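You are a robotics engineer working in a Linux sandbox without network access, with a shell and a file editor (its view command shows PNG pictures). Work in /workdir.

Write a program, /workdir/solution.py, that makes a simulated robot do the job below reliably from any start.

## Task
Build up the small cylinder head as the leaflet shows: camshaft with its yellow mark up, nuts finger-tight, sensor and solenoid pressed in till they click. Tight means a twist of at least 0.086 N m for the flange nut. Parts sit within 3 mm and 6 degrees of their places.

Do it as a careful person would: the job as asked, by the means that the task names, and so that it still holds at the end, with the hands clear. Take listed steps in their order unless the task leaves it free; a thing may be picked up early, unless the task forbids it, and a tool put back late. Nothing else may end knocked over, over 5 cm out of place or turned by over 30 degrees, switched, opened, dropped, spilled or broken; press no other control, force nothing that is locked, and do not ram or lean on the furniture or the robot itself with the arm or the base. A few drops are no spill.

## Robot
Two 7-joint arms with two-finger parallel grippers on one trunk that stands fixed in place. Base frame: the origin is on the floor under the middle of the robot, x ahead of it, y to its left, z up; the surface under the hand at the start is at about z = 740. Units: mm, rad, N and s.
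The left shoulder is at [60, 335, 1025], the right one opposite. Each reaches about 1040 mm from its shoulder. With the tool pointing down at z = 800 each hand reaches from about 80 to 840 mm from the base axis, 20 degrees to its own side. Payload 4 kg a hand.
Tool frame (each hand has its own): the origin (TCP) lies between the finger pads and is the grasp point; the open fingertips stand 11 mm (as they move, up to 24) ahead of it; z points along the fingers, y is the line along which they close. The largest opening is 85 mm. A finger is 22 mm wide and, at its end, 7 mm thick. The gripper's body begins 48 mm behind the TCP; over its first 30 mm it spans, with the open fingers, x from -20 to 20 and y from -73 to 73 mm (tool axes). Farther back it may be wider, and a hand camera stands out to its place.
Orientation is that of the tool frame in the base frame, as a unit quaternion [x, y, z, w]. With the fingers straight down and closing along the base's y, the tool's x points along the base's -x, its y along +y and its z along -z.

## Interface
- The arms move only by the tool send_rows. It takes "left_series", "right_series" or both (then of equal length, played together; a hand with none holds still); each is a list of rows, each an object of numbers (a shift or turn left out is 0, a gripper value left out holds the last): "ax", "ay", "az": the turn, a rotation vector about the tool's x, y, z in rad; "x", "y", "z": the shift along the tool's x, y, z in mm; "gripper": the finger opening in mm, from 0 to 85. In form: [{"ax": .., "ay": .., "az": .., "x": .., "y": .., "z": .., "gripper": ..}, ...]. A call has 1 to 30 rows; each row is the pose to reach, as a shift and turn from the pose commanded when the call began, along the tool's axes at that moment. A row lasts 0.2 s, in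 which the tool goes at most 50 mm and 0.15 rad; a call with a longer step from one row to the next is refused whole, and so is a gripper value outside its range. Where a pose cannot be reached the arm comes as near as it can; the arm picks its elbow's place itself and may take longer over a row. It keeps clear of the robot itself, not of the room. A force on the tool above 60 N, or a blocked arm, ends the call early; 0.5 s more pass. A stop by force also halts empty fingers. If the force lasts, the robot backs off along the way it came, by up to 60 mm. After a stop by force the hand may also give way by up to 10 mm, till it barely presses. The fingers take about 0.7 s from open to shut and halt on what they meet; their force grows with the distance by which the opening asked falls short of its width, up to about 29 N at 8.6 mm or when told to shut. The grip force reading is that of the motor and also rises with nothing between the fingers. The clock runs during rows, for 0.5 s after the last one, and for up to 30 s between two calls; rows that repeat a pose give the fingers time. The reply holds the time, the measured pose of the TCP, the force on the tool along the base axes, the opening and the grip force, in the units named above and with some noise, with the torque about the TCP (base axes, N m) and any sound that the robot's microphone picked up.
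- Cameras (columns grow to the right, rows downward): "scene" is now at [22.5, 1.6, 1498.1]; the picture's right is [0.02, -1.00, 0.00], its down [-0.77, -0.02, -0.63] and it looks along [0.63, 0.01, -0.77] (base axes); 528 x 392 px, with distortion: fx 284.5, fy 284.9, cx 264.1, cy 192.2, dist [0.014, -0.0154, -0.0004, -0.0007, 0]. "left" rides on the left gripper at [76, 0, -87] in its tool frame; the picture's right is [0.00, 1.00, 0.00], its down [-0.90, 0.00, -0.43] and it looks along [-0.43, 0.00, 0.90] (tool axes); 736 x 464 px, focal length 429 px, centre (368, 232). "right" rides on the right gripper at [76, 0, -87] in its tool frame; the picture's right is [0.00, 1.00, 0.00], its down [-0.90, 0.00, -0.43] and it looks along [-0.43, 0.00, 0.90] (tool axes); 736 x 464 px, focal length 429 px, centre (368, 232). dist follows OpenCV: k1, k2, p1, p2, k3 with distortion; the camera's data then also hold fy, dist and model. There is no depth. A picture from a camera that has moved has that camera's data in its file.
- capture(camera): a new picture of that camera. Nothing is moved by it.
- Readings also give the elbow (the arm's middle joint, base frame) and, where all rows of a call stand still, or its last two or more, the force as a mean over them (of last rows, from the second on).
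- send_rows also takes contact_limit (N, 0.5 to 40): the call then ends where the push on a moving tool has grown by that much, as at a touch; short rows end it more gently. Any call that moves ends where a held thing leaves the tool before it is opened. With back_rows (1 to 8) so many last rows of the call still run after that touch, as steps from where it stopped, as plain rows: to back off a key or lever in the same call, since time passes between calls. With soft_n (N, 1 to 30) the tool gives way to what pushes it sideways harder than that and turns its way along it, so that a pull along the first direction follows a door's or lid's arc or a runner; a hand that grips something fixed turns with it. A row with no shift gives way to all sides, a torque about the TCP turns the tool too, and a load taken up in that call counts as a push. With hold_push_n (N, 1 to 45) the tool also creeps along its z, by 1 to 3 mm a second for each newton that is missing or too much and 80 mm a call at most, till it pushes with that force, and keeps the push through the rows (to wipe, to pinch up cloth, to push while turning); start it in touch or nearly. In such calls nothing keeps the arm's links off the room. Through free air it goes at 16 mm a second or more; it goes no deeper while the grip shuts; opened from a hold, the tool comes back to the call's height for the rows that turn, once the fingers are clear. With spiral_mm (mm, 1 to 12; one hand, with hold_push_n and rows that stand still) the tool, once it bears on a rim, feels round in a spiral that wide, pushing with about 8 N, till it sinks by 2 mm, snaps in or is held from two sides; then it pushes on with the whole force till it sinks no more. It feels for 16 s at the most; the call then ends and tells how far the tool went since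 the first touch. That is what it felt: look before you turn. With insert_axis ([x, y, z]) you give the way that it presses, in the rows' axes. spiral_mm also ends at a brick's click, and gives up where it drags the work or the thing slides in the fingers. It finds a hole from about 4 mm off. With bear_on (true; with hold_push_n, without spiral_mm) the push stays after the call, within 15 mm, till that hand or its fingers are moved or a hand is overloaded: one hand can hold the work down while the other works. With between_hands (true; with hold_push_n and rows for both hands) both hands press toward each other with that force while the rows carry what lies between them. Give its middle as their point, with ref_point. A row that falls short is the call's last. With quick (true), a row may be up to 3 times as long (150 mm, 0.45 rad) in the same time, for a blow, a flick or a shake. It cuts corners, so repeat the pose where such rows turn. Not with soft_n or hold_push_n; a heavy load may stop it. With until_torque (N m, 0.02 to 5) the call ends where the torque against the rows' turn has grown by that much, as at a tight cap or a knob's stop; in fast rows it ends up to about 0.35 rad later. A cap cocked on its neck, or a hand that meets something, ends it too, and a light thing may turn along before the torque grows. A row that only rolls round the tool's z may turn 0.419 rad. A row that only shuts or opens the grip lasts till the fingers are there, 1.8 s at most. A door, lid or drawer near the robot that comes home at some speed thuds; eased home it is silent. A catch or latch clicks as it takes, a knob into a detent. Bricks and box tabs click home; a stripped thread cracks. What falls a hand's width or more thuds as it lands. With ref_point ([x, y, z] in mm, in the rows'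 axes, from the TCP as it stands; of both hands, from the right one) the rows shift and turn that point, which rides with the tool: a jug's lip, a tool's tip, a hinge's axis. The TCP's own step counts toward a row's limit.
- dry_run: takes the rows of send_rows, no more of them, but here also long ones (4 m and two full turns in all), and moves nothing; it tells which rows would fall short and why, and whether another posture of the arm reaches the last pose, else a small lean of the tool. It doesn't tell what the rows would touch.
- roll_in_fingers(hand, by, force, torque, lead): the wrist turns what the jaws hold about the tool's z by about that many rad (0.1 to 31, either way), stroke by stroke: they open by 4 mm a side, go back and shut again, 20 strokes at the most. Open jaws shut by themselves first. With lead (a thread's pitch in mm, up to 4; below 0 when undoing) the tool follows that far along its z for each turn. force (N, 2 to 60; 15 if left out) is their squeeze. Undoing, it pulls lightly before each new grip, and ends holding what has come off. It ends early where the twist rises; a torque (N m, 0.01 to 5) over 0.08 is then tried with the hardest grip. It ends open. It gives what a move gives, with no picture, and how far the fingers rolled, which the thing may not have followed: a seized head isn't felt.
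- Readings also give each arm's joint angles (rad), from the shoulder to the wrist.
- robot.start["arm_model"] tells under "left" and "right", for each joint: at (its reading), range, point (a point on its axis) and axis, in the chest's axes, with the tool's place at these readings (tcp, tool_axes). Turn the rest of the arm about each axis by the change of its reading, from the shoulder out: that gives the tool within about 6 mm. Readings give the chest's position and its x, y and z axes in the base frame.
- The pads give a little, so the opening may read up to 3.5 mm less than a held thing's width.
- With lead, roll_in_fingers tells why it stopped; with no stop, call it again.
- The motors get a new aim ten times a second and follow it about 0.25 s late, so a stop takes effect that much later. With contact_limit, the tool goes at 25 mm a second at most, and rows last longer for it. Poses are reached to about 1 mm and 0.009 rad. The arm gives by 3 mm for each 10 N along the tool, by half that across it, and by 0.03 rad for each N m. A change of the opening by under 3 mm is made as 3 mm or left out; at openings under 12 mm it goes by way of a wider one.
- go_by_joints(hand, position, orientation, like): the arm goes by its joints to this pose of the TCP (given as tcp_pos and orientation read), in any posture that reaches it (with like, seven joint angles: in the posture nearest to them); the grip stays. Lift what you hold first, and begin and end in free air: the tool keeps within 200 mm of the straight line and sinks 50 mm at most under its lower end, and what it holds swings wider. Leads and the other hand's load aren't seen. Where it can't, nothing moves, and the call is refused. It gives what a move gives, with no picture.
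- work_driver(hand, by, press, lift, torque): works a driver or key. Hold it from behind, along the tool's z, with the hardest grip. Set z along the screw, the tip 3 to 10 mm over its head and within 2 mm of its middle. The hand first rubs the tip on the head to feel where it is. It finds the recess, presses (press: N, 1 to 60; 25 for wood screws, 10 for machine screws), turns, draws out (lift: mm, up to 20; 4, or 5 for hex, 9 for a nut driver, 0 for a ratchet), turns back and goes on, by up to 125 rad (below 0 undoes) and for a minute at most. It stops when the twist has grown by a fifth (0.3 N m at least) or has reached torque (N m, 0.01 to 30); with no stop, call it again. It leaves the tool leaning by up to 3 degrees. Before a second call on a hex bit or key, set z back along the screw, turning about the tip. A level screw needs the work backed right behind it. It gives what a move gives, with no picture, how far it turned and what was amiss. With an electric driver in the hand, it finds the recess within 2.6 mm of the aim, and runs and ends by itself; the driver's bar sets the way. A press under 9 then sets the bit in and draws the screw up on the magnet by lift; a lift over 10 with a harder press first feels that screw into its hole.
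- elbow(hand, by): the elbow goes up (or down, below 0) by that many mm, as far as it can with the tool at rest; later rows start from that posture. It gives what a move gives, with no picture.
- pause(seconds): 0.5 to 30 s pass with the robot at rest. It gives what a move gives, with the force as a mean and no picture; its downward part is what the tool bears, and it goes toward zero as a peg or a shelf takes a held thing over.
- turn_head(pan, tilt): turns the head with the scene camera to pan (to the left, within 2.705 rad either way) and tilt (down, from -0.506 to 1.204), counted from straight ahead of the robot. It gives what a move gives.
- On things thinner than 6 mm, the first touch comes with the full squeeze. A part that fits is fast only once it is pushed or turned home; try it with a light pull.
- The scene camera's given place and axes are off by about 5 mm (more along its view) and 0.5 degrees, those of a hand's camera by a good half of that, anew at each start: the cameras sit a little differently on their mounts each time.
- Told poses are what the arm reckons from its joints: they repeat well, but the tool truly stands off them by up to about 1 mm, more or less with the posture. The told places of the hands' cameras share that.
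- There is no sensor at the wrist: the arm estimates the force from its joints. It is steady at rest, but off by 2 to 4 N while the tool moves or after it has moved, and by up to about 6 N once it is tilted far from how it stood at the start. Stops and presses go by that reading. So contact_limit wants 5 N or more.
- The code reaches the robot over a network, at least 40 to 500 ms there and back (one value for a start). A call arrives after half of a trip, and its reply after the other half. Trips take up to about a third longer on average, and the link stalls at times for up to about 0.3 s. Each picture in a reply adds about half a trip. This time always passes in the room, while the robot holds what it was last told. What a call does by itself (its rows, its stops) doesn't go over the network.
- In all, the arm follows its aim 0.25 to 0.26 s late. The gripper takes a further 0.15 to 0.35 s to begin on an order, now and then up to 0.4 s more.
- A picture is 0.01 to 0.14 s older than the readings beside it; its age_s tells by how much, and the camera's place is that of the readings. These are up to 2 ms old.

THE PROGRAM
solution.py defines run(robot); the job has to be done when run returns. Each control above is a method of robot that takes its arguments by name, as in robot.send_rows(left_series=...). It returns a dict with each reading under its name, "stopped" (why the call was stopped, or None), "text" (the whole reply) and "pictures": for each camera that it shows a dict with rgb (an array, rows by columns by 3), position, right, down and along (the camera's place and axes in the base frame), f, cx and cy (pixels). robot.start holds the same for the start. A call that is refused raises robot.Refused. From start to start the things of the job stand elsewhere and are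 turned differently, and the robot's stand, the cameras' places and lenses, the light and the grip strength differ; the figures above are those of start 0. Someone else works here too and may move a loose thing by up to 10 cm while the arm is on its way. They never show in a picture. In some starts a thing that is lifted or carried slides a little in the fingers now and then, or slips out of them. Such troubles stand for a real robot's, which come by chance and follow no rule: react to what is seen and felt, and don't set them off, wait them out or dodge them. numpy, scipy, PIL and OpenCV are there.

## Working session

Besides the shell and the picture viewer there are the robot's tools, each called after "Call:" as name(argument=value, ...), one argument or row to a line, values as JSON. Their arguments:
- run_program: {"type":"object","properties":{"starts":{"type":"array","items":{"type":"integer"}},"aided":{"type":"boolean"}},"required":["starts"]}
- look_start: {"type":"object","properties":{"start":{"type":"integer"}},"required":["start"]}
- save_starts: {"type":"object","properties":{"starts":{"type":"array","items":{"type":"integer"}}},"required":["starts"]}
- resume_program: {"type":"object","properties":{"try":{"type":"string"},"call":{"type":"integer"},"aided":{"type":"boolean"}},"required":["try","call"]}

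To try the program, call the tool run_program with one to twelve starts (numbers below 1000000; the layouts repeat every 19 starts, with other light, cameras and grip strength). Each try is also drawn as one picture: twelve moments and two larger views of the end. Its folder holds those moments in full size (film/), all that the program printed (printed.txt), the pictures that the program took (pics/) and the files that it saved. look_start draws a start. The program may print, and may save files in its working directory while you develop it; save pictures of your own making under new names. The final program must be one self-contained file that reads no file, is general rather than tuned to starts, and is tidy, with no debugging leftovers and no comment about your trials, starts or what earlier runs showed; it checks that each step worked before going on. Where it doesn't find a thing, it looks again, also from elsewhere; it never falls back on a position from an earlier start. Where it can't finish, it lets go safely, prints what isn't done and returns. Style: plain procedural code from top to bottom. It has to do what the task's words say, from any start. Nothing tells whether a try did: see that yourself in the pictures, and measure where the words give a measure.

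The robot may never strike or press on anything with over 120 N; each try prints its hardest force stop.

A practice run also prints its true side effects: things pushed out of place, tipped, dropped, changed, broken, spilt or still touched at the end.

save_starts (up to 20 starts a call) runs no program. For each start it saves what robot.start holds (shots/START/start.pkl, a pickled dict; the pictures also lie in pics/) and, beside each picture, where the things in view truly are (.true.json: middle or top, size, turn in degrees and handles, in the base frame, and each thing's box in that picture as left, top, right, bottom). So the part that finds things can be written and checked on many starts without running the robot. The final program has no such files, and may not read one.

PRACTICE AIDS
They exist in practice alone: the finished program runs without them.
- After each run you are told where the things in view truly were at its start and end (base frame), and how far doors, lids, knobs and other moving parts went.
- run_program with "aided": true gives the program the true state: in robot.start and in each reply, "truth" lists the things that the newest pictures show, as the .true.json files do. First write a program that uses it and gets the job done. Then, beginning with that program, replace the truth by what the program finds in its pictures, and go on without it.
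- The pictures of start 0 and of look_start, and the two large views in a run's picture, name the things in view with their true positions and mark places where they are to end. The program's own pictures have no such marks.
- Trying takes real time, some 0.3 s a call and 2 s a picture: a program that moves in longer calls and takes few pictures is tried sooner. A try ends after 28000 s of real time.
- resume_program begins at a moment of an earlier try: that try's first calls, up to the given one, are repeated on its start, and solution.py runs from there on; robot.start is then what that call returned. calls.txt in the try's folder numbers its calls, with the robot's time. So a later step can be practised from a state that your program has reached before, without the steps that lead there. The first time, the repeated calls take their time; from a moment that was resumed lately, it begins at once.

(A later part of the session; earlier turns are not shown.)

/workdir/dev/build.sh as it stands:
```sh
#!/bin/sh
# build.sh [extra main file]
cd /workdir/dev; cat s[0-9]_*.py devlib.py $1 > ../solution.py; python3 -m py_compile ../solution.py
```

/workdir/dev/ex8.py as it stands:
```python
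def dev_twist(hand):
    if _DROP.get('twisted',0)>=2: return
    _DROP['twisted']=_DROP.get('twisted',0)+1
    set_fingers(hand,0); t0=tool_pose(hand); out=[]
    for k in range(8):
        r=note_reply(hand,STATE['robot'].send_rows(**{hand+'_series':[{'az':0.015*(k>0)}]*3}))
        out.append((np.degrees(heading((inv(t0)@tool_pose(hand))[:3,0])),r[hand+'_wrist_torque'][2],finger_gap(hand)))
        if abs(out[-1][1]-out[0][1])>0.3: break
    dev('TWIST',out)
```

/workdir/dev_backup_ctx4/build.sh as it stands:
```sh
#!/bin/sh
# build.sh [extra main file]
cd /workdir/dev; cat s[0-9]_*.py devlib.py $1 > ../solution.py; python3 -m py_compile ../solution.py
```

```bash
cd /workdir/dev; cat s4_motion.py s5_plan.py
```

```text
# ---------------------------------------------------------------- moving the arms

UPPER_ARM, FOREARM, WRIST = 420.8, 314.3, 309.5
FAR_REACH, NEAR_REACH = 728.0, 258.0


def wrist_from_shoulder(hand, pose):
    return pose[:3, 3] - WRIST * pose[:3, 2] - ARMS[hand]["shoulder"]


def twist_about(axis, a, b):
    return np.arctan2(cross(a, b) @ axis, a @ b)


def joints_for(hand, pose, swivel):
    """The seven joint angles for a tool pose, with the elbow up and swung out by swivel."""
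    mirror = np.array([1, ARMS[hand]["side"], 1])
    span, tool_x, tool_z = (v * mirror for v in (wrist_from_shoulder(hand, pose), pose[:3, 0], pose[:3, 2]))
    length = norm(span)
    out = np.array([-span[1], span[0], 0]) / norm(span[:2])
    aside = np.cos(swivel) * cross(span, out) / length + np.sin(swivel) * out
    lift = np.arccos(np.clip((UPPER_ARM ** 2 + length ** 2 - FOREARM ** 2) / (2 * UPPER_ARM * length), -1, 0.9999))
    upper = np.cos(lift) * span / length + np.sin(lift) * aside
    fore = (span - UPPER_ARM * upper) / FOREARM
    elbow, wrist = cross(upper, fore), cross(fore, tool_z)
    way = 1 if wrist @ elbow > -0.3 * norm(wrist) * norm(elbow) else -1
    return np.array([-heading(upper), np.arccos(upper[2]), twist_about(upper, [-upper[1], upper[0], 0], elbow),
                     angle_between(upper, fore), twist_about(fore, elbow, way * wrist),
                     way * angle_between(fore, tool_z), twist_about(tool_z, way * wrist, cross(tool_x, tool_z))])


def posture(hand, pose):
    """How awkward a pose is for the arm (infinite beyond its reach), and the best joint angles for it."""
    span = wrist_from_shoulder(hand, pose)
    length, across = norm(span), max(0, *(-ARMS[hand]["side"] * y for y in (pose[1, 3], span[1] + ARMS[hand]["shoulder"][1])))
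    if not NEAR_REACH < length < FAR_REACH + 0.1 or across > 320:
        return np.inf, None
    best = np.inf, None
    for swivel in (0.3, 0.6, 0.0):
        joints = joints_for(hand, pose, swivel)
        if abs(joints[5]) < 1.95 and abs(joints[6]) < 2.9:
            cost = (3 * (swivel - 0.3) ** 2 + max(0, (abs(joints[5]) - 1.6) / 0.3) ** 2 + 30 * max(0, 0.25 - joints[1]) ** 2
                    + 2 * max(0, abs(joints[6]) - 1.9) ** 2)
            best = min(best, (cost, joints), key=lambda option: option[0])
            if cost < 0.27:
                break
    return best[0] + max(0, (length - 670) / 45) ** 2 + max(0, (310 - length) / 50) ** 2 + (across / 220) ** 2, best[1]


def within_reach(hand, pose):
    """The pose, drawn level towards the shoulder as far as the arm's length needs it."""
    span = wrist_from_shoulder(hand, pose)
    too_far = norm(span[:2]) - np.sqrt(FAR_REACH ** 2 - span[2] ** 2)
    return shift(*(-max(too_far, 0) * span[:2] / norm(span[:2]))) @ pose


def note_reply(hand, reply):
    STATE["reply"] = reply
    STATE["snaps"] += "snap" in reply["text"]
    if reply["stopped"] or dev_extra(reply): dev("   reply", hand, str(reply["stopped"]).split("; the commanded")[0], "|", dev_extra(reply), dev_state(hand))  # dev
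    return reply


def rows_for(hand, poses, grip=None):
    here, rows = inv(tool_pose(hand)), []
    for pose in poses:
        local = here @ pose
        values = np.r_[local[:3, 3], Rotation.from_matrix(local[:3, :3]).as_rotvec()]
        rows.append(dict(zip(("x", "y", "z", "ax", "ay", "az"), map(float, values))))
        if grip is not None:
            rows[-1]["gripper"] = float(np.clip(grip, 0, 85))
    return {hand + "_series": rows}


def send(hand, poses, grip=None, **options):
    """One call that takes the tool through these poses."""
    return note_reply(hand, STATE["robot"].send_rows(**rows_for(hand, poses, grip), **options))


def path_between(start, goal, step):
    """Poses from start to goal that set off and arrive gently."""
    first, change = angles_of(start), angles_of(goal) - angles_of(start)
    change[0] = wrap(change[0])
    count = int(max(norm(goal[:3, 3] - start[:3, 3]) / step, norm(change) / 0.13)) + 2
    shares = np.cumsum([0.5] + [1] * (count - 2) + [0.5]) / (count - 1)
    return [pointing(start[:3, 3] + (goal[:3, 3] - start[:3, 3]) * s, *(first + change * s)) for s in shares]


def follow(hand, path, grip=None, **options):
    """Takes the tool along the path; tells whether it got through without a stop."""
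    for first in range(0, len(path), 22):
        if send(hand, [within_reach(hand, pose) for pose in path[first:first + 22]], grip, **options)["stopped"]:
            return False
    return True


def go(hand, goal, step=30.0, grip=None, **options):
    return follow(hand, path_between(tool_pose(hand), goal, step), grip, **options)


def is_at(hand, goal, distance=5.0, angle=0.04):
    off = inv(goal) @ tool_pose(hand)
    return norm(off[:3, 3]) < distance and Rotation.from_matrix(off[:3, :3]).magnitude() < angle


def settle(hand, goal):
    """Takes out what the arm is still off its goal."""
    for _ in range(2):
        if is_at(hand, goal, 0.4, 0.006):
            break
        go(hand, goal)
    dev("   settled", (inv(goal) @ tool_pose(hand)))  # dev


def raised(pose, z):
    return shift(z=max(0, z - pose[2, 3])) @ pose


def swing(hand, goal):
    """Goes through free air by the joints, into the easiest posture for the goal or for a pose above it."""
    robot = STATE["robot"]
    for like_planned in (True, False):
        for rise in (0, 110, 200):
            pose = within_reach(hand, shift(z=rise) @ goal)
            joints = posture(hand, pose)[1]
            wish = {"like": joints.tolist()} if like_planned and joints is not None else {}
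            try:
                reply = robot.go_by_joints(hand=hand, position=pose[:3, 3].tolist(),
                                           orientation=Rotation.from_matrix(pose[:3, :3]).as_quat().tolist(), **wish)
            except robot.Refused as why:
                dev("   refused", like_planned, rise, str(why))  # dev
                continue
            return not note_reply(hand, reply)["stopped"]
    return go(hand, goal)


def travel(hand, goal, grip=None):
    """Up, across over everything, and down to the goal."""
    start, goal = tool_pose(hand), within_reach(hand, goal)
    height = clear_height(start, goal)
    if start[2, 3] < height - 5 and not go(hand, raised(start, height), 42):
        return False
    if not swing(hand, within_reach(hand, raised(goal, height))):
        return False
    if not is_at(hand, goal) or (grip is not None and abs(grip - finger_gap(hand)) > 3):
        go(hand, goal, 42, grip)
    return is_at(hand, goal, 12, 0.06)


def viewpoint(camera_place, yaw, lean=0.0):
    """The tool pose that puts the camera there, looking down and by lean towards yaw."""
    pose = pointing((0, 0, 0), yaw, lean - CAMERA_LEAN)
    return shift(*(np.array(camera_place) - apply(pose, CAMERA_IN_TOOL[:3, 3]))) @ pose


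def park(hand):
    side = ARMS[hand]["side"]
    goal = pointing((330, 540 * side, TABLE + 290), pi + 0.6 * side, -0.2)
    if not is_at(hand, goal, 30, 0.3):
        travel(hand, goal)


def make_way_for(hand):
    park("right" if hand == "left" else "left")
# ---------------------------------------------------------------- room for the hand

MAP_CORNER, MAP_SIZE = np.array([0.0, -800.0]), (1600, 1250)
MARGINS = ((1, np.inf), (4, 2.0), (9, 0.6))  # what it costs to come this near to a thing
HOVER = 70


def height_map(things):
    """The height of what stands on each square millimetre of the table."""
    heights = np.zeros(MAP_SIZE, np.uint8)
    hulls = [apply(thing["pose"], corners_of(solid)) for thing in things for solid in SHAPES[thing["kind"]]["solids"]]
    for hull in sorted(hulls, key=lambda points: points[:, 2].max()):
        cells = np.round(hull[:, :2] - MAP_CORNER).astype(np.int32)
        cv2.fillConvexPoly(heights, cv2.convexHull(cells), round(hull[:, 2].max() - TABLE))
    return heights


def obstacles(but=None):
    heights = height_map(placed(but))
    return [cv2.dilate(heights, cv2.getStructuringElement(cv2.MORPH_ELLIPSE, (2 * margin + 1,) * 2)) for margin, _ in MARGINS]


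def clear_height(start, goal):
    """The height at which the hand passes over all that stands between these poses."""
    lane = np.zeros(MAP_SIZE, np.uint8)
    cv2.line(lane, *(np.round(pose[:2, 3] - MAP_CORNER).astype(int).tolist() for pose in (start, goal)), 1, 320)
    return TABLE + 105 + max(100.0, (height_map(placed()) * lane).max() if the("leaflet") else 218.0)


def skin(solid, pitch, thicker=0.0):
    """Points all over the solid's surface."""
    half = solid["half"] + thicker
    grid = np.stack(np.meshgrid(*[np.linspace(-h, h, 2 + int(2 * h / pitch)) for h in half]), -1).reshape(-1, 3)
    grid = grid[(np.abs(grid) > half - 0.01).any(1)]
    if solid["round"]:
        grid[:, :2] /= np.maximum(norm(grid[:, :2], axis=1, keepdims=True) / half[0], 1)
    return solid["middle"] + grid


@cache
def gripper_points(gap):
    """Points all over the gripper; those far from the fingertips stand off a little more."""
    return np.vstack([skin(solid, 14, 3) if solid["middle"][2] < -70 else skin(solid, 7) for solid in gripper_solids(gap)])


def tightness(tool, gaps, maps):
    """How tight a pose is for the gripper at these openings: infinite where it would touch."""
    points = apply(tool, np.vstack([gripper_points(gap) for gap in gaps]))
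    points = points[points[:, 2] < TABLE + 220]
    for (_, cost), heights in zip(MARGINS, maps):
        if (points[:, 2] < TABLE + 0.8 + sample(heights, points[:, :2] - MAP_CORNER)).any():
            return cost
    return 0.0


# ---------------------------------------------------------------- carrying

CARRY_FLOOR, CARRY_ROOM, CARRY_STEP = 22, 12, 17.0


def way_round(start, goal):
    """The corner of the way from start to goal that keeps over bare table and off its edge."""
    table = np.zeros(BARE.shape, np.uint8)
    cv2.fillConvexPoly(table, cv2.convexHull(cv2.findNonZero(np.uint8(BARE))), 1)
    from_edge = cv2.distanceTransform(table, cv2.DIST_L2, 5) * 10
    heights = cv2.dilate(sample(height_map(placed()), TABLE_GRID[..., :2] - MAP_CORNER), np.ones((5, 5), np.uint8))
    risks = 1 + heights / 10 + np.maximum(90 - from_edge, 0) / 10
    corners, shares = TABLE_GRID[..., :2].reshape(-1, 2), np.linspace(0, 1, 60)[:, None, None]
    costs = sum(sample(risks, (end + (corners - end) * shares - corners[0]) / 10).mean(0) * norm(corners - end, axis=1)
                for end in (start, goal))
    return corners[costs.argmin()]


def low_path(hand, goal, corner, long_turn):
    """Poses by way of the corner on which hand and part pass just clear of all that stands there."""
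    start, arm = tool_pose(hand), ARMS[hand]
    first, change = angles_of(start), angles_of(goal) - angles_of(start)
    change[0] = wrap(change[0]) - long_turn * np.copysign(2 * pi, wrap(change[0]))
    stops = np.array([start[:2, 3], corner, goal[:2, 3]])
    lengths = np.cumsum(np.r_[0, norm(np.diff(stops, axis=0), axis=1) + 0.01])
    shares = np.linspace(0, 1, int(max(lengths[-1] / CARRY_STEP, norm(change) / 0.11)) + 2)
    poses = [pointing([np.interp(s * lengths[-1], lengths, stops[:, k]) for k in (0, 1)], *(first + change * s)) for s in shares]
    points = np.vstack([gripper_points(arm["width"]), apply(arm["in_hand"], SHAPES[arm["held"]["kind"]]["points"])])
    heights = TABLE + CARRY_ROOM + np.maximum(obstacles()[-1], CARRY_FLOOR)
    needed = np.array([(sample(heights, at[:, :2] - MAP_CORNER) - at[:, 2]).max() for at in (apply(pose, points) for pose in poses)])
    needed[[0, -1]] = np.maximum(needed[[0, -1]], [start[2, 3], goal[2, 3]])
    rows_apart = np.abs(np.subtract.outer(range(len(poses)), range(len(poses))))
    poses = [shift(z=z) @ pose for z, pose in zip((needed - 20 * np.maximum(rows_apart - 1, 0)).max(1), poses)]
    return path_between(start, poses[0], CARRY_STEP) + poses[1:] + path_between(poses[-1], goal, CARRY_STEP)


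def carry(hand, goal):
    """Takes the held part to the goal, gently and low; high over everything only where the arm can't go that way."""
    ends = tool_pose(hand)[:2, 3], goal[:2, 3]
    for corner in (way_round(*ends), np.mean(ends, 0)):
        paths = [low_path(hand, goal, corner, long_turn) for long_turn in (0, 1)]
        for path in sorted(paths, key=lambda path: sum(0.3 + min(posture(hand, pose)[0], 20) for pose in path)):
            if "fall short" not in STATE["robot"].dry_run(**rows_for(hand, path[::1 + len(path) // 28] + [goal]))["text"]:
                dev("   carry", len(path), corner, "top", max(pose[2, 3] for pose in path) - goal[2, 3], "worst", max(posture(hand, pose)[0] for pose in path))  # dev
                if dev_drop(hand, path): return False  # dev
                return follow(hand, path) and is_at(hand, goal, 12, 0.06)
    dev("   HIGH CARRY")  # dev
    return travel(hand, goal)


# ---------------------------------------------------------------- ways to hold the parts

def hold(frame, width, low, tilt, cost):
    """The tool's pose on a part: the fingers close along the frame's y, lean about it, and end at the height low."""
    aside = 7 * np.sin(tilt)
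    tool = (frame @ shift(z=low + (11 - abs(aside)) * abs(np.sin(tilt))) @ pointing((0, 0, 0), 0, tilt)
            @ shift(-aside, 0, -fingertip(width)))
    return {"tool": tool, "width": width, "cost": cost}


# The holds with which the parts fit into the head.
PLUG_HOLDS = [hold(shift(z=38) @ turn(y=-pi / 2) @ shift(z=-12) @ turn(z=yaw), 23, 2, -way * lean, lean / 2)
              for yaw, way in ((0, 1), (pi, -1)) for lean in (0.8, 0.95)]
HOLDS = {
    "tappet": [hold(np.eye(4), 30, 15.5, tilt, 25 * abs(tilt)) for tilt in (0, 0.15, -0.15)],
    "camshaft": [hold(shift(z=-6) @ turn(z=pi + roll) @ turn(y=-pi / 2) @ turn(z=yaw), 23, -10, tilt, 6 * abs(tilt))
                 for yaw in (0, pi) for roll in (0, 0.2, -0.2, 0.4, -0.4) for tilt in (0, 0.2, -0.2)],
    "cap": [hold(np.eye(4), 66, 5, tilt, 4 * abs(tilt)) for tilt in (0, 0.25, -0.25, 0.5, -0.5)],
    "nut": [hold(np.eye(4), 13, 3.2, 0, 0)],
    "solenoid": PLUG_HOLDS, "sensor": PLUG_HOLDS,
}
SEATS = {
    "tappet": [shift(x, y, 58) for x, y in BORES],
    "camshaft": [shift(0, CAM_Y, CAM_Z - 45) @ ON_REST],
    "cap": [shift(x, y, CAM_Z) for x, y in SADDLES],
    "nut": [shift(x, y, CAP_TOP) for x, y in STUDS],
    "solenoid": [shift(*PORTS["solenoid"], PORT_TOP - 23)], "sensor": [shift(*PORTS["sensor"], PORT_TOP - 23)],
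}
# How far above its seat a part first touches the head, and how far it may stay above it when it is set in.
ENTRY = {"tappet": 14, "camshaft": 20, "cap": 28, "nut": 8, "solenoid": 23, "sensor": 23}
# How far a part may slide sideways in the fingers, and how far swing.
PLAY = {"tappet": (0, 0), "camshaft": (2, 0.2), "cap": (0.5, 0.08), "nut": (0, 0), "solenoid": (5, 0.24), "sensor": (5, 0.24)}
# From how far aslant a part still tips back onto its foot.
TIPS_BACK = {"tappet": 0.72, "cap": 0.5, "nut": 0.85}
THREAD, PITCH, NUT_TORQUE = 7.1, 1.25, 0.2
PROUD = {"tappet": 3.5, "camshaft": 2.5, "cap": 2.5, "nut": 12, "solenoid": 10, "sensor": 10}


def alike(kind, pose, anyhow=False):
    """The poses in which the part looks the same; anyhow, a nut's flats may point any way."""
    count = {"camshaft": 1, "cap": 2, "nut": 24 if anyhow else 6}.get(kind, 24)
    if count == 24 and abs(pose[2, 2]) < 0.95:
        pose = pose @ turn(z=heading(pose[2, :2]) + pi)
    return [pose @ turn(z=2 * pi * k / count) for k in range(count)]


def failures_near(hand, tool):
    """How often the hand has failed about here; tries with the tool turned another way count less."""
    return sum(1 if angle_between(pose[:3, 0], tool[:3, 0]) < 0.6 else 0.4
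               for other, pose in FAILED if other == hand and norm(pose[:3, 3] - tool[:3, 3]) < 30)


def easiest(hand, grip, poses, maps, rise=0.0, coming_from=None):
    """Of the part's poses, the one that is easiest with this hold: its cost, itself and the opening."""
    best = np.inf, None, None
    for pose in poses:
        tool = pose @ grip["tool"]
        if tool[2, 2] > -0.5 or 6 * abs(tool[2, 1]) > min(best[0], 3.6):
            continue
        cost = posture(hand, shift(z=rise) @ tool)[0] + 6 * abs(tool[2, 1]) + 5 * failures_near(hand, tool)
        if coming_from is not None:
            cost += 0.15 * angle_between(tool[:3, 1], coming_from[:3, 1])
        for extra, dearer in ((14, 0), (7, 0.8)):
            if cost + dearer < best[0]:
                total = cost + dearer + tightness(tool, (grip["width"], grip["width"] + extra), maps)
                if total < best[0] and tightness(tool @ shift(z=-HOVER), (grip["width"] + extra,), maps) < np.inf:
                    best = total, pose, grip["width"] + extra
    return best


def cheapest(plans):
    return min(plans, key=lambda plan: plan["cost"], default={"cost": np.inf})


def free_seats(kind):
    return [seat for seat in SEATS[kind] if not any(thing["seat"] is seat for thing in THINGS)]


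def ways_into_head(kind, maps):
    """For each hand and hold that can fit such a part, the easiest free seat."""
    ways = []
    for hand in HANDS:
        for grip in HOLDS[kind]:
            cost, seat = min(((easiest(hand, grip, alike(kind, the("head")["pose"] @ seat, True), maps, ENTRY[kind])[0], seat)
                              for seat in free_seats(kind)), key=lambda option: option[0])
            if cost < np.inf:
                ways.append({"hand": hand, "grip": grip, "seat": seat, "cost": cost + grip["cost"]})
    return ways


def with_pick(way, poses, maps):
    cost, pose, opening = easiest(way["hand"], way["grip"], poses, maps, 10)
    return {**way, "cost": way["cost"] + cost, "pick": pose, "opening": opening}


def free_spots(count):
    """Bare places on the table, those in easy reach of both hands first."""
    heights = height_map(placed())
    room = cv2.distanceTransform(np.uint8(BARE & (sample(heights, TABLE_GRID[..., :2] - MAP_CORNER) == 0)), cv2.DIST_L2, 5) * 10
    costs = norm(TABLE_GRID[..., :2] - [480, 0], axis=-1) + 5 * np.maximum(90 - room, 0) + 1e4 * (room < 45)
    spots = []
    while len(spots) < count and costs.min() < 1e4:
        spots.append(TABLE_GRID[np.unravel_index(costs.argmin(), costs.shape)])
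        costs[norm(TABLE_GRID - spots[-1], axis=-1) < 70] = 1e4
    return spots


def long_axis(kind, pose):
    return pose[:3, 1 if kind == "cap" else 2]


def other_holds(thing, maps):
    """Holds from every side that has room, however the part lies; they serve only to move it."""
    pose, holds = thing["pose"], []
    axis = long_axis(thing["kind"], pose)
    points = apply(pose, np.vstack([skin(solid, 2) for solid in SHAPES[thing["kind"]]["solids"]]))
    yaws = heading(axis if abs(axis[2]) < 0.95 else pose[:3, 0]) + np.arange(24) * pi / 12
    for yaw, tilt, aside, depth in product(yaws, np.linspace(-1, 1, 9), (0, 4.5, -4.5, 8.5, -8.5), (-2, 1, 4, 8)):
        tips = pointing(centre_of(thing), yaw, tilt) @ shift(aside, 0, depth)
        local = apply(inv(tips), points)
        local = local[(np.abs(local[:, 0]) < 12.5) & (local[:, 2] < 0)]
        low, high = local[:, 1].min(), local[:, 1].max()
        width = round(high - low)
        if width > 70 or local[:, 2].min() < -42:
            continue
        tool = tips @ shift(0, (low + high) / 2, -fingertip(width))
        if tightness(tool, (width, width + 7), maps[:1]) < np.inf:
            contacts = [local[np.abs(local[:, 1] - side) < 0.3][:, ::2] for side in (low, high)]
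            length = min(norm(np.ptp(contact, axis=0)) for contact in contacts)
            skew = norm(contacts[0].mean(0) - contacts[1].mean(0)) / width
            cost = 4 * (length < 7.5) + 200 * skew ** 2 + abs(aside) / 12 + 0.04 * (8 - depth) ** 2 + width / 15
            holds.append({"tool": inv(pose) @ tool, "width": width, "cost": cost})
    return holds


def landing(kind, grip):
    """How a part in this hold comes down on the table, as nearly the usual way up as the hand can lean:
    its pose about the spot, by what angle it then has to tip over, and how far it has to fall."""
    usual, form = usual_way(kind), SHAPES[kind]
    up, along = usual[2, :3] @ grip["tool"][:3, :3], grip["tool"][2, :3]
    if kind in PLUG_LENGTH:
        up = along * along[2] - [0, 0, 1.0001]
    tool = pointing((0, 0, 0), 0, np.clip(np.arctan2(-up[0], -up[2]) * (abs(up[1]) < 0.8), -1, 1))
    pose = tool @ inv(grip["tool"])
    lowest = apply(pose, form["corners"])[:, 2].min()
    fall = max(0, lowest + 1.5 - apply(tool, gripper_points(grip["width"]))[:, 2].min())
    yaw = heading(long_axis(kind, usual)) - heading(long_axis(kind, pose))
    return turn(z=yaw) @ shift(*-apply(pose, form["middle"])[:2], fall - lowest) @ pose, angle_between(tool[2, :3], up), fall


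def landings(kind, grip, spot):
    count, pose = {"tappet": 24, "nut": 24, "cap": 2}.get(kind, 1), landing(kind, grip)[0]
    return [spot @ turn(z=2 * pi * k / count) @ pose for k in range(count)]


def plan_to_move(thing, ways):
    """How to lay the part, the usual way up or nearer to that, on a bare spot from where one of these ways is easy."""
    kind, maps, picks, plans = thing["kind"], obstacles(thing), [], []
    for grip in other_holds(thing, maps) + HOLDS[kind]:
        _, tips_by, fall = landing(kind, grip)
        cost = grip["cost"] + 2 + 3 * tips_by + 12 * (tips_by > TIPS_BACK.get(kind, pi)) + fall
        picks += [with_pick({"hand": hand, "grip": grip, "seat": None, "cost": cost}, [thing["pose"]], maps) for hand in HANDS]
    picks = [pick for hand in HANDS for pick in sorted((p for p in picks if p["hand"] == hand), key=lambda p: p["cost"])[:8]]
    for place, yaw in product(free_spots(6), np.arange(12) * pi / 6 if kind not in ("tappet", "nut") else (0,)):
        spot = shift(*place) @ turn(z=yaw)
        pose = spot @ usual_way(kind)
        if sample(maps[-1], apply(pose, SHAPES[kind]["points"])[:, :2] - MAP_CORNER).any():
            continue
        onwards = cheapest(with_pick(way, alike(kind, pose), maps) for way in ways)["cost"] if ways else 0.0
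        for pick in picks:
            if pick["cost"] + onwards < cheapest(plans)["cost"]:
                cost = easiest(pick["hand"], pick["grip"], landings(kind, pick["grip"], spot), maps, 10)[0]
                plans.append({**pick, "cost": pick["cost"] + cost + onwards, "spot": spot})
    return {**cheapest(plans), "thing": thing}


def plan_for(thing):
    """How to take the part: straight into a seat or, where that is awkward, first to a handier place."""
    kind, maps = thing["kind"], obstacles(thing)
    ways = ways_into_head(kind, maps)
    poses = [] if kind in ("tappet", "cap", "nut") and thing["pose"][2, 2] < 0.995 else alike(kind, thing["pose"])
    direct = {**cheapest(with_pick(way, poses, maps) for way in ways), "thing": thing}
    if not ways or direct["cost"] < cheapest(ways)["cost"] + 6:
        return direct
    return cheapest([direct, plan_to_move(thing, ways)])
```

```bash
cd /workdir/dev; cat s6_look.py s8_main.py
```

```text
# ---------------------------------------------------------------- looking round

SWEEP = [((x, y), height, turned) for height, turned in ((380, 0), (300, 1.2))
         for x, y in ((560, -150), (400, -330), (650, -400), (780, -150), (400, 0), (560, 200), (400, 350), (650, 420), (780, 150))]


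class Stuck(Exception):
    """The job cannot go on."""


def hand_near(point):
    return "left" if point[1] > 0 else "right"


def look_down(hand, point, height=300, turned=0.0, kinds=None):
    """Looks at the table from above this point and notes what stands there."""
    outwards, maps = heading(np.array(point[:2]) - ARMS[hand]["shoulder"][:2]), obstacles()
    views = [(within_reach(hand, viewpoint((*point[:2], TABLE + height + more), outwards + pi + turned + aside)),
              abs(aside) + more / 40) for more in (0, 80) for aside in (0, 0.8, -0.8, 1.6, -1.6, 2.3, -2.3)]
    view = min(views, key=lambda v: v[1] + posture(hand, v[0])[0] + tightness(shift(z=-25) @ v[0], (85,), maps))[0]
    make_way_for(hand)
    travel(hand, view, 85)
    shot = take_shot(hand)
    note_things(shot, ["stand"] + [kind for kind in SEATS if free_seats(kind)] if kinds is None else kinds)
    return shot


def view_of(hand, point, yaw, nearest, leans, maps):
    """The closest easy pose from which the camera looks towards yaw at the point, and its cost."""
    views = []
    for more, lean in product((0, 30, 60, 100, 150, 220), leans):
        back = apply(turn(z=yaw) @ turn(y=-lean), [0, 0, nearest + more])
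        wanted = viewpoint(point + back, yaw, lean)
        view = within_reach(hand, wanted)
        cost = more / 25 + 8 * abs(lean - leans[0]) + norm(view[:3, 3] - wanted[:3, 3]) / 12
        views.append((view, cost + posture(hand, view)[0] + 3 * tightness(shift(z=-20) @ view, (85,), maps)))
    return min(views, key=lambda view: view[1])


def look_round(point, nearest):
    """Pictures of the point from four sides."""
    maps, rounds = obstacles(), []
    for hand in HANDS:
        inwards = heading(ARMS[hand]["shoulder"] - point)
        rounds.append((hand, [view_of(hand, point, inwards + aside, nearest, (0.45, 0.25, 0), maps) for aside in (-2.3, -0.8, 0.8, 2.3)]))
    hand, views = min(rounds, key=lambda option: sum(min(cost, 20) for _, cost in option[1]))
    make_way_for(hand)
    return [take_shot(hand) for view, cost in views if cost < np.inf and travel(hand, view, 85)]


def find_head():
    for hand, point in (("left", (600, 110)), ("right", (600, -110)), ("left", (480, 250)), ("left", (700, 0))):
        look_down(hand, point, 620, kinds=[kind for kind in ("head", "leaflet") if not the(kind)])
        if the("head") and the("leaflet"):
            return
    if not the("head"):
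        raise Stuck("the cylinder head was not found")


def set_head(pose):
    the("head")["pose"] = pose
    for thing in THINGS:
        if thing["seat"] is not None:
            thing["pose"] = pose @ thing["seat"]


def remeasure_head(shot, span=3):
    head = the("head")
    pose = slide(SHAPES["head"], head["pose"], shot, span, placed(head))[0]
    pose, score = fit(SHAPES["head"], pose, [shot], (span, span, 1, 0.002, 0.002, span / 300), placed(head))
    dev("   head", inv(head["pose"]) @ pose, score)  # dev
    if score > 0.45:
        set_head(pose)
    return score > 0.45


def check_head():
    """Makes sure of the head's place, and finds it anew where it has been moved."""
    for _ in range(3):
        place = the("head")["pose"][:3, 3]
        if remeasure_head(look_down(hand_near(place), place, 400, kinds=()), 15):
            return
        forget(of_kind("head"))
        find_head()
    raise Stuck("the cylinder head can no longer be made out")


def get_to_know(hand):
    """Calibrates the hand's camera on the head."""
    for height in (375, 340, 420):
        head = the("head")["pose"]
        outwards = heading(head[:2, 3] - ARMS[hand]["shoulder"][:2])
        shots = []
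        make_way_for(hand)
        for yaw in outwards + pi + np.array([-1.3, 0, 1.3]):
            travel(hand, viewpoint(head[:3, 3] + [10 * np.cos(yaw), 10 * np.sin(yaw), height], yaw), 85)
            shots.append(take_shot(hand))
        pose, score = calibrate(hand, shots, shift(*head[:2, 3], TABLE) @ turn(z=heading(head[:3, 0])))
        dev("score", score)  # dev
        if score > 0.6:
            return set_head(pose)
        ARMS[hand]["mount"] = np.eye(4)
        forget(of_kind("head"))
        find_head()
    raise Stuck("the %s camera could not be calibrated" % hand)


def take_stock():
    """Calibrates both cameras and looks the table over till every thing has been seen."""
    find_head()
    for hand in HANDS:
        get_to_know(hand)
        for x in (690, 420):
            look_down(hand, (x, 280 * ARMS[hand]["side"]), 410)
    for point, height, turned in SWEEP[:9]:
        if any(len(of_kind(kind)) != COUNTS[kind] for kind in ("stand", *SEATS)):
            look_down(hand_near(point), point, height, turned)


# ---------------------------------------------------------------- searching for a part

def mislay(thing, place):
    """Notes that the part has to be found anew, and looked at closely, as it may lie anyhow."""
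    dev("MISLAID", thing["kind"], place)  # dev
    forget([thing])
    MISSING.append((thing["kind"], place))


def hunt_at(kind, point, radius):
    shots = look_round(point, 150 + radius + np.ptp(SHAPES[kind]["corners"], axis=0).max() / 2)
    pose, score = hunt(kind, shots, point, radius) if len(shots) > 1 else (None, 0.0)
    if pose is not None: dev("   HUNT", kind, point, radius, len(shots), "->", apply(pose, SHAPES[kind]["middle"]), pose[:3, 2], score, dev_truth(kind, apply(pose, SHAPES[kind]["middle"])))  # dev
    return new_thing(kind, pose, score, fallen=True)


def search_table(kind, looks, known):
    """Looks closely at all that these looks show away from the known places; gives the part, or None."""
    for point, height, turned in looks:
        shot = look_down(hand_near(point), point, height, turned)
        new = [thing for thing in loose(kind) if all(norm((centre_of(thing) - place)[:2]) > 8 for place in known)]
        forget(new)
        for place in [centre_of(thing) for thing in new] + strays(shot, kind):
            if all(norm((place - other)[:2]) > 8 for other in known):
                known.append(place)
                thing = hunt_at(kind, place, 21)
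                if thing["score"] > 0.36:
                    return thing
    return None


def search_head(kind, near):
    """Looks into the head, first near this place; gives what is most like the part there."""
    found = []
    for point in sorted(apply(the("head")["pose"], [(x, 0, 75) for x in (-75, 0, 75)]), key=lambda point: norm(point - near)):
        found.append(hunt_at(kind, point, 76))
        if found[-1]["score"] > 0.45:
            break
    return max(found, key=lambda thing: thing["score"])


def lies_in(kind, pose, seat):
    off, middle = inv(the("head")["pose"] @ seat) @ pose, SHAPES[kind]["middle"]
    apart = apply(pose, middle) - apply(the("head")["pose"] @ seat, middle)
    return norm(apart[:2]) < 2.2 and -3 < apart[2] < PROUD[kind] and off[2, 2] > 0.995


def search(kind, near):
    """Searches for one more such part: round this place, in the head, and then all over the table."""
    known = [centre_of(thing) for thing in loose(kind)]
    thing = search_table(kind, [(near, 360, 0), (near, 440, 1.6)], known)
    if thing is None:
        in_head = search_head(kind, near)
        thing = in_head if in_head["score"] > 0.42 else search_table(kind, SWEEP, known) or in_head
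    if thing["score"] > 0.33:
        thing["seat"] = next((seat for seat in free_seats(kind) if lies_in(kind, thing["pose"], seat)), None)
        THINGS.append(thing)
        set_head(the("head")["pose"])


# ---------------------------------------------------------------- the job

STEPS = (("tappet",), ("camshaft",), ("cap",), ("nut",), ("solenoid", "sensor"))


def left_to_do(kinds):
    return [kind for kind in kinds if sum(thing["done"] for thing in of_kind(kind)) < COUNTS[kind]]


def choose(parts):
    """The part to take next: a fallen one first, then the easiest and clearest, else one that is in their way."""
    plans = [plan_for(thing) for thing in parts]
    plan = min(plans, key=lambda p: p["cost"] + 30 * max(0, 0.45 - p["thing"]["score"]) - 100 * p["thing"]["fallen"])
    if plan["cost"] < np.inf:
        return plan["thing"]
    beside = [other for kind in SEATS for other in loose(kind)
              if any(0 < norm(centre_of(other) - centre_of(thing)) < 80 for thing in parts)]
    plan = cheapest(plan_to_move(other, []) for other in beside)
    return plan["thing"] if plan["cost"] < np.inf else None


def move_one(kinds):
    """One try at bringing a part of these kinds into its seat, or a step nearer to it."""
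    if not any(loose(kind) for kind in kinds):
        search(kinds[0], STATE.get("last seen", centre_of(the("head"))))
    parts = [thing for kind in kinds if free_seats(kind) for thing in loose(kind)]
    if not parts:
        if free_seats(kinds[0]):
            raise Stuck("no %s was found" % kinds[0])
        return
    thing = choose(parts)
    if thing is None:
        if all(part["fallen"] for part in parts):
            raise Stuck("there is no way to take the %s" % parts[0]["kind"])
        thing = next(part for part in parts if not part["fallen"])
        return mislay(thing, centre_of(thing))
    kind, place = thing["kind"], centre_of(thing)
    STATE["last seen"] = place
    look_down(hand_near(place), place)
    thing = next((thing for thing in loose(kind) if norm(centre_of(thing) - place) < 15), None)
    if thing is None:
        dev("GONE", kind, place)  # dev
        look_down(hand_near(place), place, 420, 1.6)
        return
    plan = plan_for(thing) if kind in kinds else plan_to_move(thing, [])
    dev("PLAN", kind, plan["cost"], plan.get("hand"), "seat" if plan.get("seat") is not None else plan.get("spot"), *([plan["grip"]["width"], np.degrees(angles_of(plan["pick"] @ plan["grip"]["tool"])), landing(kind, plan["grip"])[1:]] if "spot" in plan else []))  # dev
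    if plan["cost"] == np.inf:
        return
    hand = plan["hand"]
    if not take(plan):
        dev("NOT TAKEN")  # dev
        if thing["pose"] is not None:
            tool = plan["pick"] @ plan["grip"]["tool"]
            if thing["fallen"] or any(failures_near(either, tool) for either in HANDS):
                mislay(thing, place)
            FAILED.append((hand, tool))
    elif plan["seat"] is None:
        put_down(hand, [plan["spot"]])
    else:
        set_in(hand, plan["seat"])
    if still_held(hand):
        dev("NOT PLACED")  # dev
        lay_aside(hand)
        check_head()


def work_on(kinds):
    """Does one step of the leaflet."""
    for _ in range(10 + 4 * sum(COUNTS[kind] for kind in kinds)):
        try:
            while MISSING:
                search(*MISSING.pop())
            if any(free_seats(kind) for kind in kinds):
                move_one([kind for kind in kinds if free_seats(kind)])
            for thing in [thing for thing in THINGS if thing["seat"] is not None and not thing["done"]]:
                finish(thing)
            if not left_to_do(["camshaft"]):
                keep_mark_up()
        except STATE["robot"].Refused:
            dev(_tb.format_exc())  # dev
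            for hand in HANDS:
                lay_aside(hand)
        if not left_to_do(kinds):
            return
    raise Stuck("the %s would not go in" % left_to_do(kinds)[0])


def run(robot):
    STATE.update(robot=robot, reply=robot.start)
    for hand in HANDS:
        ARMS[hand]["camera"] = inv(tool_pose(hand)) @ told_place(robot.start["pictures"][hand])
    try:
        take_stock()
        for kinds in STEPS:
            work_on(kinds)
        print("The cylinder head is built up.")
    except (Stuck, robot.Refused) as why:
        print("Stopped: %s. Not done: %s." % (why, ", ".join(left_to_do(SEATS)) or "the last check"))
        dev("STUCK", why)  # dev
    dev_end()  # dev
    for hand in HANDS:
        lay_aside(hand)
        park(hand)
```

```bash
cd /workdir/dev; cat s7_handle.py
```

```text
# ---------------------------------------------------------------- taking and putting

def set_fingers(hand, gap):
    send(hand, [tool_pose(hand)], gap)


def feel_to(hand, goal, limit=7.0, pace=2.0):
    """Goes slowly to the goal and stops at a touch; gives the way that is left."""
    start = tool_pose(hand)
    count = int(np.clip(norm(goal[:3, 3] - start[:3, 3]) / pace, 2, 30))
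    send(hand, [shift(*(start[:3, 3] - goal[:3, 3]) * (1 - k / count)) @ goal for k in range(1, count + 1)], contact_limit=limit)
    dev("   felt", inv(goal) @ tool_pose(hand), dev_state(hand))  # dev
    return norm(goal[:3, 3] - tool_pose(hand)[:3, 3])


def push_down(hand, force, rows=10, **options):
    """Presses straight down with this force, however the tool leans."""
    tool = tool_pose(hand)
    reply = send(hand, [tool] * rows, hold_push_n=force, insert_axis=(-tool[2, :3]).tolist(), **options)
    dev("   pushed", force, tool_pose(hand)[:3, 3] - tool[:3, 3], dev_state(hand))  # dev
    return reply


def holds_it(hand, width, anyhow=False):
    return (width / 2 if anyhow else width - 4.5) < finger_gap(hand) < width + (5 if anyhow else 3)


def held_pose(hand):
    return tool_pose(hand) @ ARMS[hand]["in_hand"]


def remeasure_held(shot):
    """Finds how the part truly lies in the fingers, also after it has slid down or swung in them."""
    arm, tool = ARMS[shot["hand"]], shot["tool"]
    kind, believed = arm["held"]["kind"], tool @ arm["in_hand"]
    pads = tool @ shift(z=fingertip(arm["width"]) - 8) @ turn(y=heading(-tool[2, [2, 0]]))
    aside, swing_by = PLAY[kind]
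    nudges = shifts(np.linspace(-1.5, 1.5, 7), 0, 0)
    slides = np.vstack([shifts(np.arange(-aside, aside + 0.1, 0.5), 0, np.arange(-aside, 7.6, 0.5)) @ turn(y=a)
                        for a in np.arange(-swing_by, swing_by + 0.01, 0.04)])
    fits = [fit(SHAPES[kind], best_match(SHAPES[kind], believed, pads @ moves @ inv(pads), shot)[0], [shot], slack, axes=pads,
                reaches=(3, 2, 2))
            for moves, slack in ((nudges, (1, 0.4, 0.3, 0.01, 0.02, 0.02)), (slides, (0.3 + aside, 0.4, 1, 0.01, 0.02, 0.02)))]
    pose, score = fits[int(fits[1][1] > max(fits[0][1] + 0.03, 0.38))]
    dev("   held", *[v for p, s in fits for v in (inv(pads) @ p @ inv(believed) @ pads, s)])  # dev
    if score > 0.33:
        arm["in_hand"] = inv(tool) @ pose
    return max(fits[0][1], fits[1][1]) > 0.18


def close_in(hand, tool):
    """Goes in along the fingers and shuts them; tells whether nothing stood in the way."""
    go(hand, tool @ shift(z=-28))
    settle(hand, tool @ shift(z=-28))
    if feel_to(hand, tool, pace=3.5) > 3:
        return False
    settle(hand, tool)
    set_fingers(hand, 0)
    dev("   shut", dev_state(hand))  # dev
    return True


def draw_off(hand, opening):
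    set_fingers(hand, opening)
    go(hand, tool_pose(hand) @ shift(z=-HOVER), 15)


def take(plan):
    """Picks the part up; tells whether the hand now holds it."""
    thing, hand, grip = plan["thing"], plan["hand"], plan["grip"]
    make_way_for(hand)
    if not travel(hand, plan["pick"] @ grip["tool"] @ shift(z=-HOVER), plan["opening"]):
        return False
    seen, score = measure(thing["kind"], thing["pose"], take_shot(hand), placed(thing), 2.5 if thing["fallen"] else 5)
    dev("   hover", seen[:3, 3] - thing["pose"][:3, 3], inv(thing["pose"]) @ seen, score)  # dev
    if score < 0.25 and not (thing["fallen"] and score == 0):
        return False
    thing["pose"] = pose = seen @ inv(thing["pose"]) @ plan["pick"]
    if not close_in(hand, pose @ grip["tool"]) or not holds_it(hand, grip["width"], plan["seat"] is None):
        draw_off(hand, plan["opening"])
        return False
    in_hand, middle = inv(tool_pose(hand)) @ pose, SHAPES[thing["kind"]]["middle"]
    in_hand[1, 3] += apply(inv(grip["tool"]), middle)[1] - apply(in_hand, middle)[1]
    ARMS[hand].update(held=thing, in_hand=in_hand, width=round(finger_gap(hand)))
    thing["pose"] = None
    lifted = go(hand, shift(z=45) @ tool_pose(hand), 15, contact_limit=25)
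    if still_held(hand) and not lifted:
        let_go(hand, plan["opening"])
    if still_held(hand) and plan["seat"] is not None:
        remeasure_held(take_shot(hand))
    return still_held(hand)


def still_held(hand):
    """Whether the part is still in the fingers; one that is gone has to be found anew."""
    arm = ARMS[hand]
    if arm["held"] and not holds_it(hand, arm["width"]):
        dev("LOST", arm["held"]["kind"], dev_state(hand))  # dev
        set_fingers(hand, 0)
        arm["width"] = round(finger_gap(hand))
        if arm["width"] < 6:
            mislay(arm["held"], apply(held_pose(hand), SHAPES[arm["held"]["kind"]]["middle"]))
            arm["held"] = None
    return arm["held"] is not None


def let_go(hand, opening):
    arm = ARMS[hand]
    arm["held"]["pose"], arm["held"] = held_pose(hand), None
    draw_off(hand, opening)


def grip_of(hand):
    return {"tool": inv(ARMS[hand]["in_hand"]), "width": ARMS[hand]["width"]}


def bring_over(hand, poses, rise):
    """Carries the part to above the easiest of these poses; gives that pose and the opening to let go with."""
    cost, goal, opening = easiest(hand, grip_of(hand), poses, obstacles(), rise, tool_pose(hand))
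    dev("   bring over", cost, opening)  # dev
    if cost == np.inf:
        return None, None
    tool = goal @ grip_of(hand)["tool"]
    arrived = carry(hand, shift(z=rise + 18) @ tool)
    if still_held(hand) and not arrived:
        FAILED.append((hand, tool))
    return (goal, opening) if still_held(hand) and arrived else (None, None)


def lower_and_leave(hand, way_down, opening):
    """Lowers the part till it touches and lets go. Unless it is a plug, it may tip, so it is looked at anew."""
    feel_to(hand, shift(z=-way_down) @ tool_pose(hand), 5, 1.2)
    if still_held(hand):
        thing = ARMS[hand]["held"]
        let_go(hand, opening)
        thing["fallen"] = False
        if thing["kind"] not in PLUG_LENGTH:
            mislay(thing, centre_of(thing))


def put_down(hand, spots):
    """Lays the held part on the easiest of these spots."""
    poses = [pose for spot in spots for pose in landings(ARMS[hand]["held"]["kind"], grip_of(hand), spot)]
    goal, opening = bring_over(hand, poses, 15)
    if goal is not None:
        go(hand, shift(z=16) @ goal @ grip_of(hand)["tool"], 15)
        lower_and_leave(hand, 18, opening)


def lay_aside(hand):
    """Frees the hand by laying its part on some bare place or, failing that, where it is."""
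    for _ in range(3):
        if still_held(hand):
            put_down(hand, [shift(*place) @ turn(z=yaw) for place in free_spots(6) for yaw in np.arange(8) * pi / 4])
    if still_held(hand):
        lower_and_leave(hand, tool_pose(hand)[2, 3] - TABLE, ARMS[hand]["width"] + 10)


# ---------------------------------------------------------------- fitting the parts

def line_up(hand, seat, rise):
    """Measures the held part and the head; gives the tool's pose with the part in the seat."""
    shot = take_shot(hand)
    if not (remeasure_held(shot) & remeasure_head(shot)):
        return None
    tool = the("head")["pose"] @ seat @ inv(ARMS[hand]["in_hand"])
    go(hand, shift(z=rise) @ tool, 15)
    settle(hand, shift(z=rise) @ tool)
    return tool if still_held(hand) else None


def proud_of(hand, tool):
    return tool_pose(hand)[2, 3] - tool[2, 3]


def start_thread(hand):
    """Gives the held nut its first turn under a light push; tells whether it then holds against a light pull."""
    room = np.clip(2.85 - ARMS[hand]["side"] * STATE["reply"][hand + "_joint angles"][6], 0.3, 3.0)
    tool, axis = tool_pose(hand), shift(*held_pose(hand)[:3, 3])
    send(hand, [axis @ turn(z=-a) @ inv(axis) @ tool for a in np.arange(0, room, 0.12)], hold_push_n=5)
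    dev("   first turn", room, tool_pose(hand)[:3, 3] - tool[:3, 3], dev_state(hand))  # dev
    return feel_to(hand, shift(z=7) @ tool_pose(hand), 10, 0.7) > 4.5


def lower_in(hand, tool, attempt):
    """Lowers the held part into its seat by feel; tells whether it went in."""
    kind = ARMS[hand]["held"]["kind"]
    feel_to(hand, shift(z=4 if kind == "nut" else -2) @ tool, 7, 1.3)
    dev("   proud", kind, proud_of(hand, tool))  # dev
    if kind == "nut":
        if attempt and proud_of(hand, tool) > 5:
            push_down(hand, 5, spiral_mm=2)
        return 5 < proud_of(hand, tool) < PROUD[kind] and start_thread(hand)
    if proud_of(hand, tool) > PROUD[kind] and still_held(hand):
        push_down(hand, 10, spiral_mm=3.5)
        dev("   SPIRAL proud", kind, proud_of(hand, tool))  # dev
    return proud_of(hand, tool) < PROUD[kind]


def set_in(hand, seat):
    """Sets the held part into its seat and lets go of it; keeps hold of one that won't go in."""
    thing, rise = ARMS[hand]["held"], ENTRY[ARMS[hand]["held"]["kind"]]
    goal, opening = bring_over(hand, alike(thing["kind"], the("head")["pose"] @ seat, True), rise)
    if goal is None:
        return
    turned_seat, thing["snaps"] = inv(the("head")["pose"]) @ goal, STATE["snaps"]
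    tool = line_up(hand, turned_seat, rise + 5)
    for attempt in range(3):
        tool = None if tool is None else line_up(hand, turned_seat, rise + 5)
        went_in = tool is not None and lower_in(hand, tool, attempt)
        if not still_held(hand):
            return
        if went_in:
            let_go(hand, opening)
            thing["seat"] = seat
            return set_head(the("head")["pose"])
        if tool is not None:
            go(hand, shift(z=rise + 12 - proud_of(hand, tool)) @ tool_pose(hand), 6, contact_limit=25)
    FAILED.append((hand, goal @ grip_of(hand)["tool"]))


def come_over(thing, point, width, opening):
    """Brings the handier hand to just above the seated part; gives it, and its pose with the fingertips at the point."""
    maps = obstacles(thing)
    options = [(hand, pointing(point, yaw) @ shift(z=-fingertip(width))) for hand in HANDS for yaw in np.arange(24) * pi / 12]
    hand, tool = min(options, key=lambda o: posture(o[0], shift(z=20) @ o[1])[0] + tightness(o[1], (opening,), maps)
                     + norm(tool_pose(o[0])[:3, 3] - point) / 150)
    make_way_for(hand)
    if not travel(hand, shift(z=50) @ tool, opening):
        return hand, None
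    go(hand, shift(z=20) @ tool)
    settle(hand, shift(z=20) @ tool)
    return hand, tool


def tighten(thing):
    """Turns the nut down with the fingers; tells whether it got tight, at the end of its thread."""
    hand, tool = come_over(thing, apply(thing["pose"], [0, 0, 3.5]), 13, 23)
    if tool is None:
        return False
    left, tight = THREAD, False
    for _ in range(6):
        feel_to(hand, pointing(tool[:3, 3] + [0, 0, max(left, 0)], angles_of(tool_pose(hand))[0]), 10)
        reply = note_reply(hand, STATE["robot"].roll_in_fingers(hand=hand, by=31, lead=PITCH, torque=NUT_TORQUE))
        left -= float(reply["text"].split("fingers rolled:")[1].split()[0]) * PITCH / (2 * pi)
        dev("   rolled", left, tool_pose(hand)[:3, 3] - tool[:3, 3])  # dev
        if reply["stopped"]:
            set_fingers(hand, 27)
            tight = "twist" in reply["stopped"]
            if left < 1.5:
                break
            left = 0
    dev("   TIGHT" if tight else "   NOT TIGHT")  # dev
    dev_twist(hand)  # dev
    draw_off(hand, 27)
    return tight


def press_home(thing):
    """Presses the plug in with shut fingertips; tells whether it has clicked."""
    hand, tool = come_over(thing, apply(thing["pose"], [0, 0, PLUG_LENGTH[thing["kind"]]]), 0, 0)
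    if tool is None:
        return False
    before = thing.get("snaps", STATE["snaps"])
    if feel_to(hand, shift(z=-5) @ tool, 6, 1.3) > 1.5:
        for force in (20, 32, 45):
            push_down(hand, force)
            if STATE["snaps"] > before:
                break
    dev("   CLICK" if STATE["snaps"] > before else "   NO CLICK", proud_of(hand, tool))  # dev
    go(hand, shift(z=HOVER) @ tool, 15)
    set_fingers(hand, 85)
    return STATE["snaps"] > before


def sits_right(thing, shots):
    """Whether the pictures show the part down in its seat."""
    remeasure_head(shots[0])
    form, others = SHAPES[thing["kind"]], placed(thing)
    turns = np.arange(0, pi / 3, 0.13) if thing["kind"] == "nut" else (0,)
    pose = max((best_match(form, thing["pose"] @ turn(z=a), shifts(0, 0, np.arange(-2, 14, 0.5)), shot, others)
                for a in turns for shot in shots), key=lambda f: f[1])[0]
    pose, score = fit(form, pose, shots, (0.4, 0.4, 2, 0.02, 0.02, 0.05), others)
    dev("   inspect", thing["kind"], len(shots), pose[:3, 3] - thing["pose"][:3, 3], score, dev_truth(thing["kind"], centre_of(thing)))  # dev
    return score > 0.4 and norm(apply(pose, form["middle"]) - centre_of(thing)) < 2.6


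def finish(thing):
    """Makes a seated nut or plug fast, and checks each seated part by sight."""
    fast = tighten(thing) if thing["kind"] == "nut" else press_home(thing) if thing["kind"] in PLUG_LENGTH else True
    hand = min(HANDS, key=lambda hand: norm(tool_pose(hand)[:3, 3] - centre_of(thing)))
    there = sits_right(thing, [take_shot(hand)])
    if not there:
        there = any(sits_right(thing, [shot]) for shot in look_round(centre_of(thing), 220))
    thing["done"] = fast and there
    if not there:
        mislay(thing, centre_of(thing))


def camshaft_roll(nearest):
    """Looks at the seated camshaft's flange from above; gives how far the mark stands off the top, or None."""
    camshaft, maps = the("camshaft"), obstacles()
    point = apply(camshaft["pose"], [0, 0, -112])
    options = [(hand, *view_of(hand, point, yaw, nearest, (0,), maps)) for hand in HANDS for yaw in np.arange(8) * pi / 4]
    hand, view, _ = min(options, key=lambda o: o[2] + norm(tool_pose(o[0])[:3, 3] - point) / 300)
    make_way_for(hand)
    travel(hand, view, 85)
    shot = take_shot(hand)
    pose = slide(FLANGE, camshaft["pose"], shot, 2, [])[0]
    pose, score = fit(FLANGE, pose, [shot], (2, 2, 0.5, 0.002, 0.002, 0.004), [])
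    roll = mark_roll(shot, pose)  # dev
    dev("   MARK", hand, "none" if roll is None else np.degrees(roll), score, apply(pose, [0, 0, -112]) - point, dev_truth("camshaft", point))  # dev
    return mark_roll(shot, pose) if score > 0.25 else None


def keep_mark_up():
    """The camshaft is free to creep round in its saddles: turns it back till the mark is on top."""
    for attempt in range(4):
        roll = camshaft_roll(200 + 25 * attempt)
        if roll is None:
            continue
        if abs(roll) < 0.03 + 0.008 * attempt:
            return
        pose, maps = the("camshaft")["pose"], obstacles(the("camshaft"))
        plan = cheapest(with_pick({"hand": hand, "grip": grip, "cost": grip["cost"]}, [pose @ turn(z=roll)], maps)
                        for hand in HANDS for grip in HOLDS["camshaft"])
        if plan["cost"] < np.inf:
            hand, tool = plan["hand"], plan["pick"] @ plan["grip"]["tool"]
            make_way_for(hand)
            if travel(hand, tool @ shift(z=-HOVER), plan["opening"]):
                if close_in(hand, tool) and holds_it(hand, plan["grip"]["width"]):
                    go(hand, pose @ turn(z=-roll) @ inv(pose) @ tool_pose(hand), contact_limit=25)
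                draw_off(hand, plan["opening"])
    raise Stuck("the camshaft's mark could not be brought to the top")
```

```bash
cd /workdir/dev; cat > undef.py <<'E'
import ast,sys,builtins,symtable
src=open(sys.argv[1]).read()
t=symtable.symtable(src,'x','exec')
top={s.get_name() for s in t.get_symbols() if s.is_assigned() or s.is_imported() or s.is_namespace()}
used=set()
def walk(tb):
    for s in tb.get_symbols():
        if s.is_referenced() and (s.is_global() or tb is t):
            used.add(s.get_name())
            if s.get_name() not in top and not hasattr(builtins,s.get_name()): print('UNDEFINED',s.get_name(),'in',tb.get_name())
        if tb is not t and s.is_local() and not s.is_referenced() and s.get_name()not in('_','.0') and not any(s.get_name() in [x.get_name() for x in c.get_symbols()] for c in tb.get_children()): print('unused local',s.get_name(),tb.get_name())
    for c in tb.get_children(): walk(c)
walk(t)
print('unused globals',top-used)
E
./build.sh ex8.py; python3 undef.py ../solution.py; tail -5 devlib.py | cut -c1-200
```

```text
unused local pitch chain
unused local pitch stepped
unused local tip finger_pads
unused local things forget
unused local kind of_kind
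unused local but placed
unused local kind loose
unused local others fit
unused local covered cover
unused local kinds detect
unused local group detect
unused local pixel new_edges
unused local normal new_edges
unused local rolls attitudes
unused local first path_between
unused local heights obstacles
unused local pitch skin
unused local first low_path
unused local heights low_path
unused local spot landings
unused local pose landings
unused local height look_down
unused local turned look_down
unused local outwards look_down
unused local nearest look_round
unused local maps look_round
unused local inwards look_round
unused local believed remeasure_held
unused local pads remeasure_held
unused local axis start_thread
unused local width come_over
unused local nearest camshaft_roll
unused local maps camshaft_roll
unused local kind dev_truth
unused local hand dev_twist
unused globals {'CAP_TOP', '_OUT', 'run', 'STUD_TOP'}
    if the('head'):
        p=the('head')['pose'][:3,3]; look_down(hand_near(p),p,330,kinds=())
        for t in _LOG[-1]['truth'] or []:
            if _KIND[t['name']] in SEATS: dev('END',_KIND[t['name']],apply(inv(the('head')['pose']),t['centre']).round(),t['tilt'])
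_KIND={'small cylinder head':'head','bucket tappet':'tappet','short camshaft':'camshaft','camshaft bearing cap':'cap','flange nut':'nut','cam sensor':'sensor','oil solenoid':'solenoid','sensor stand':
```

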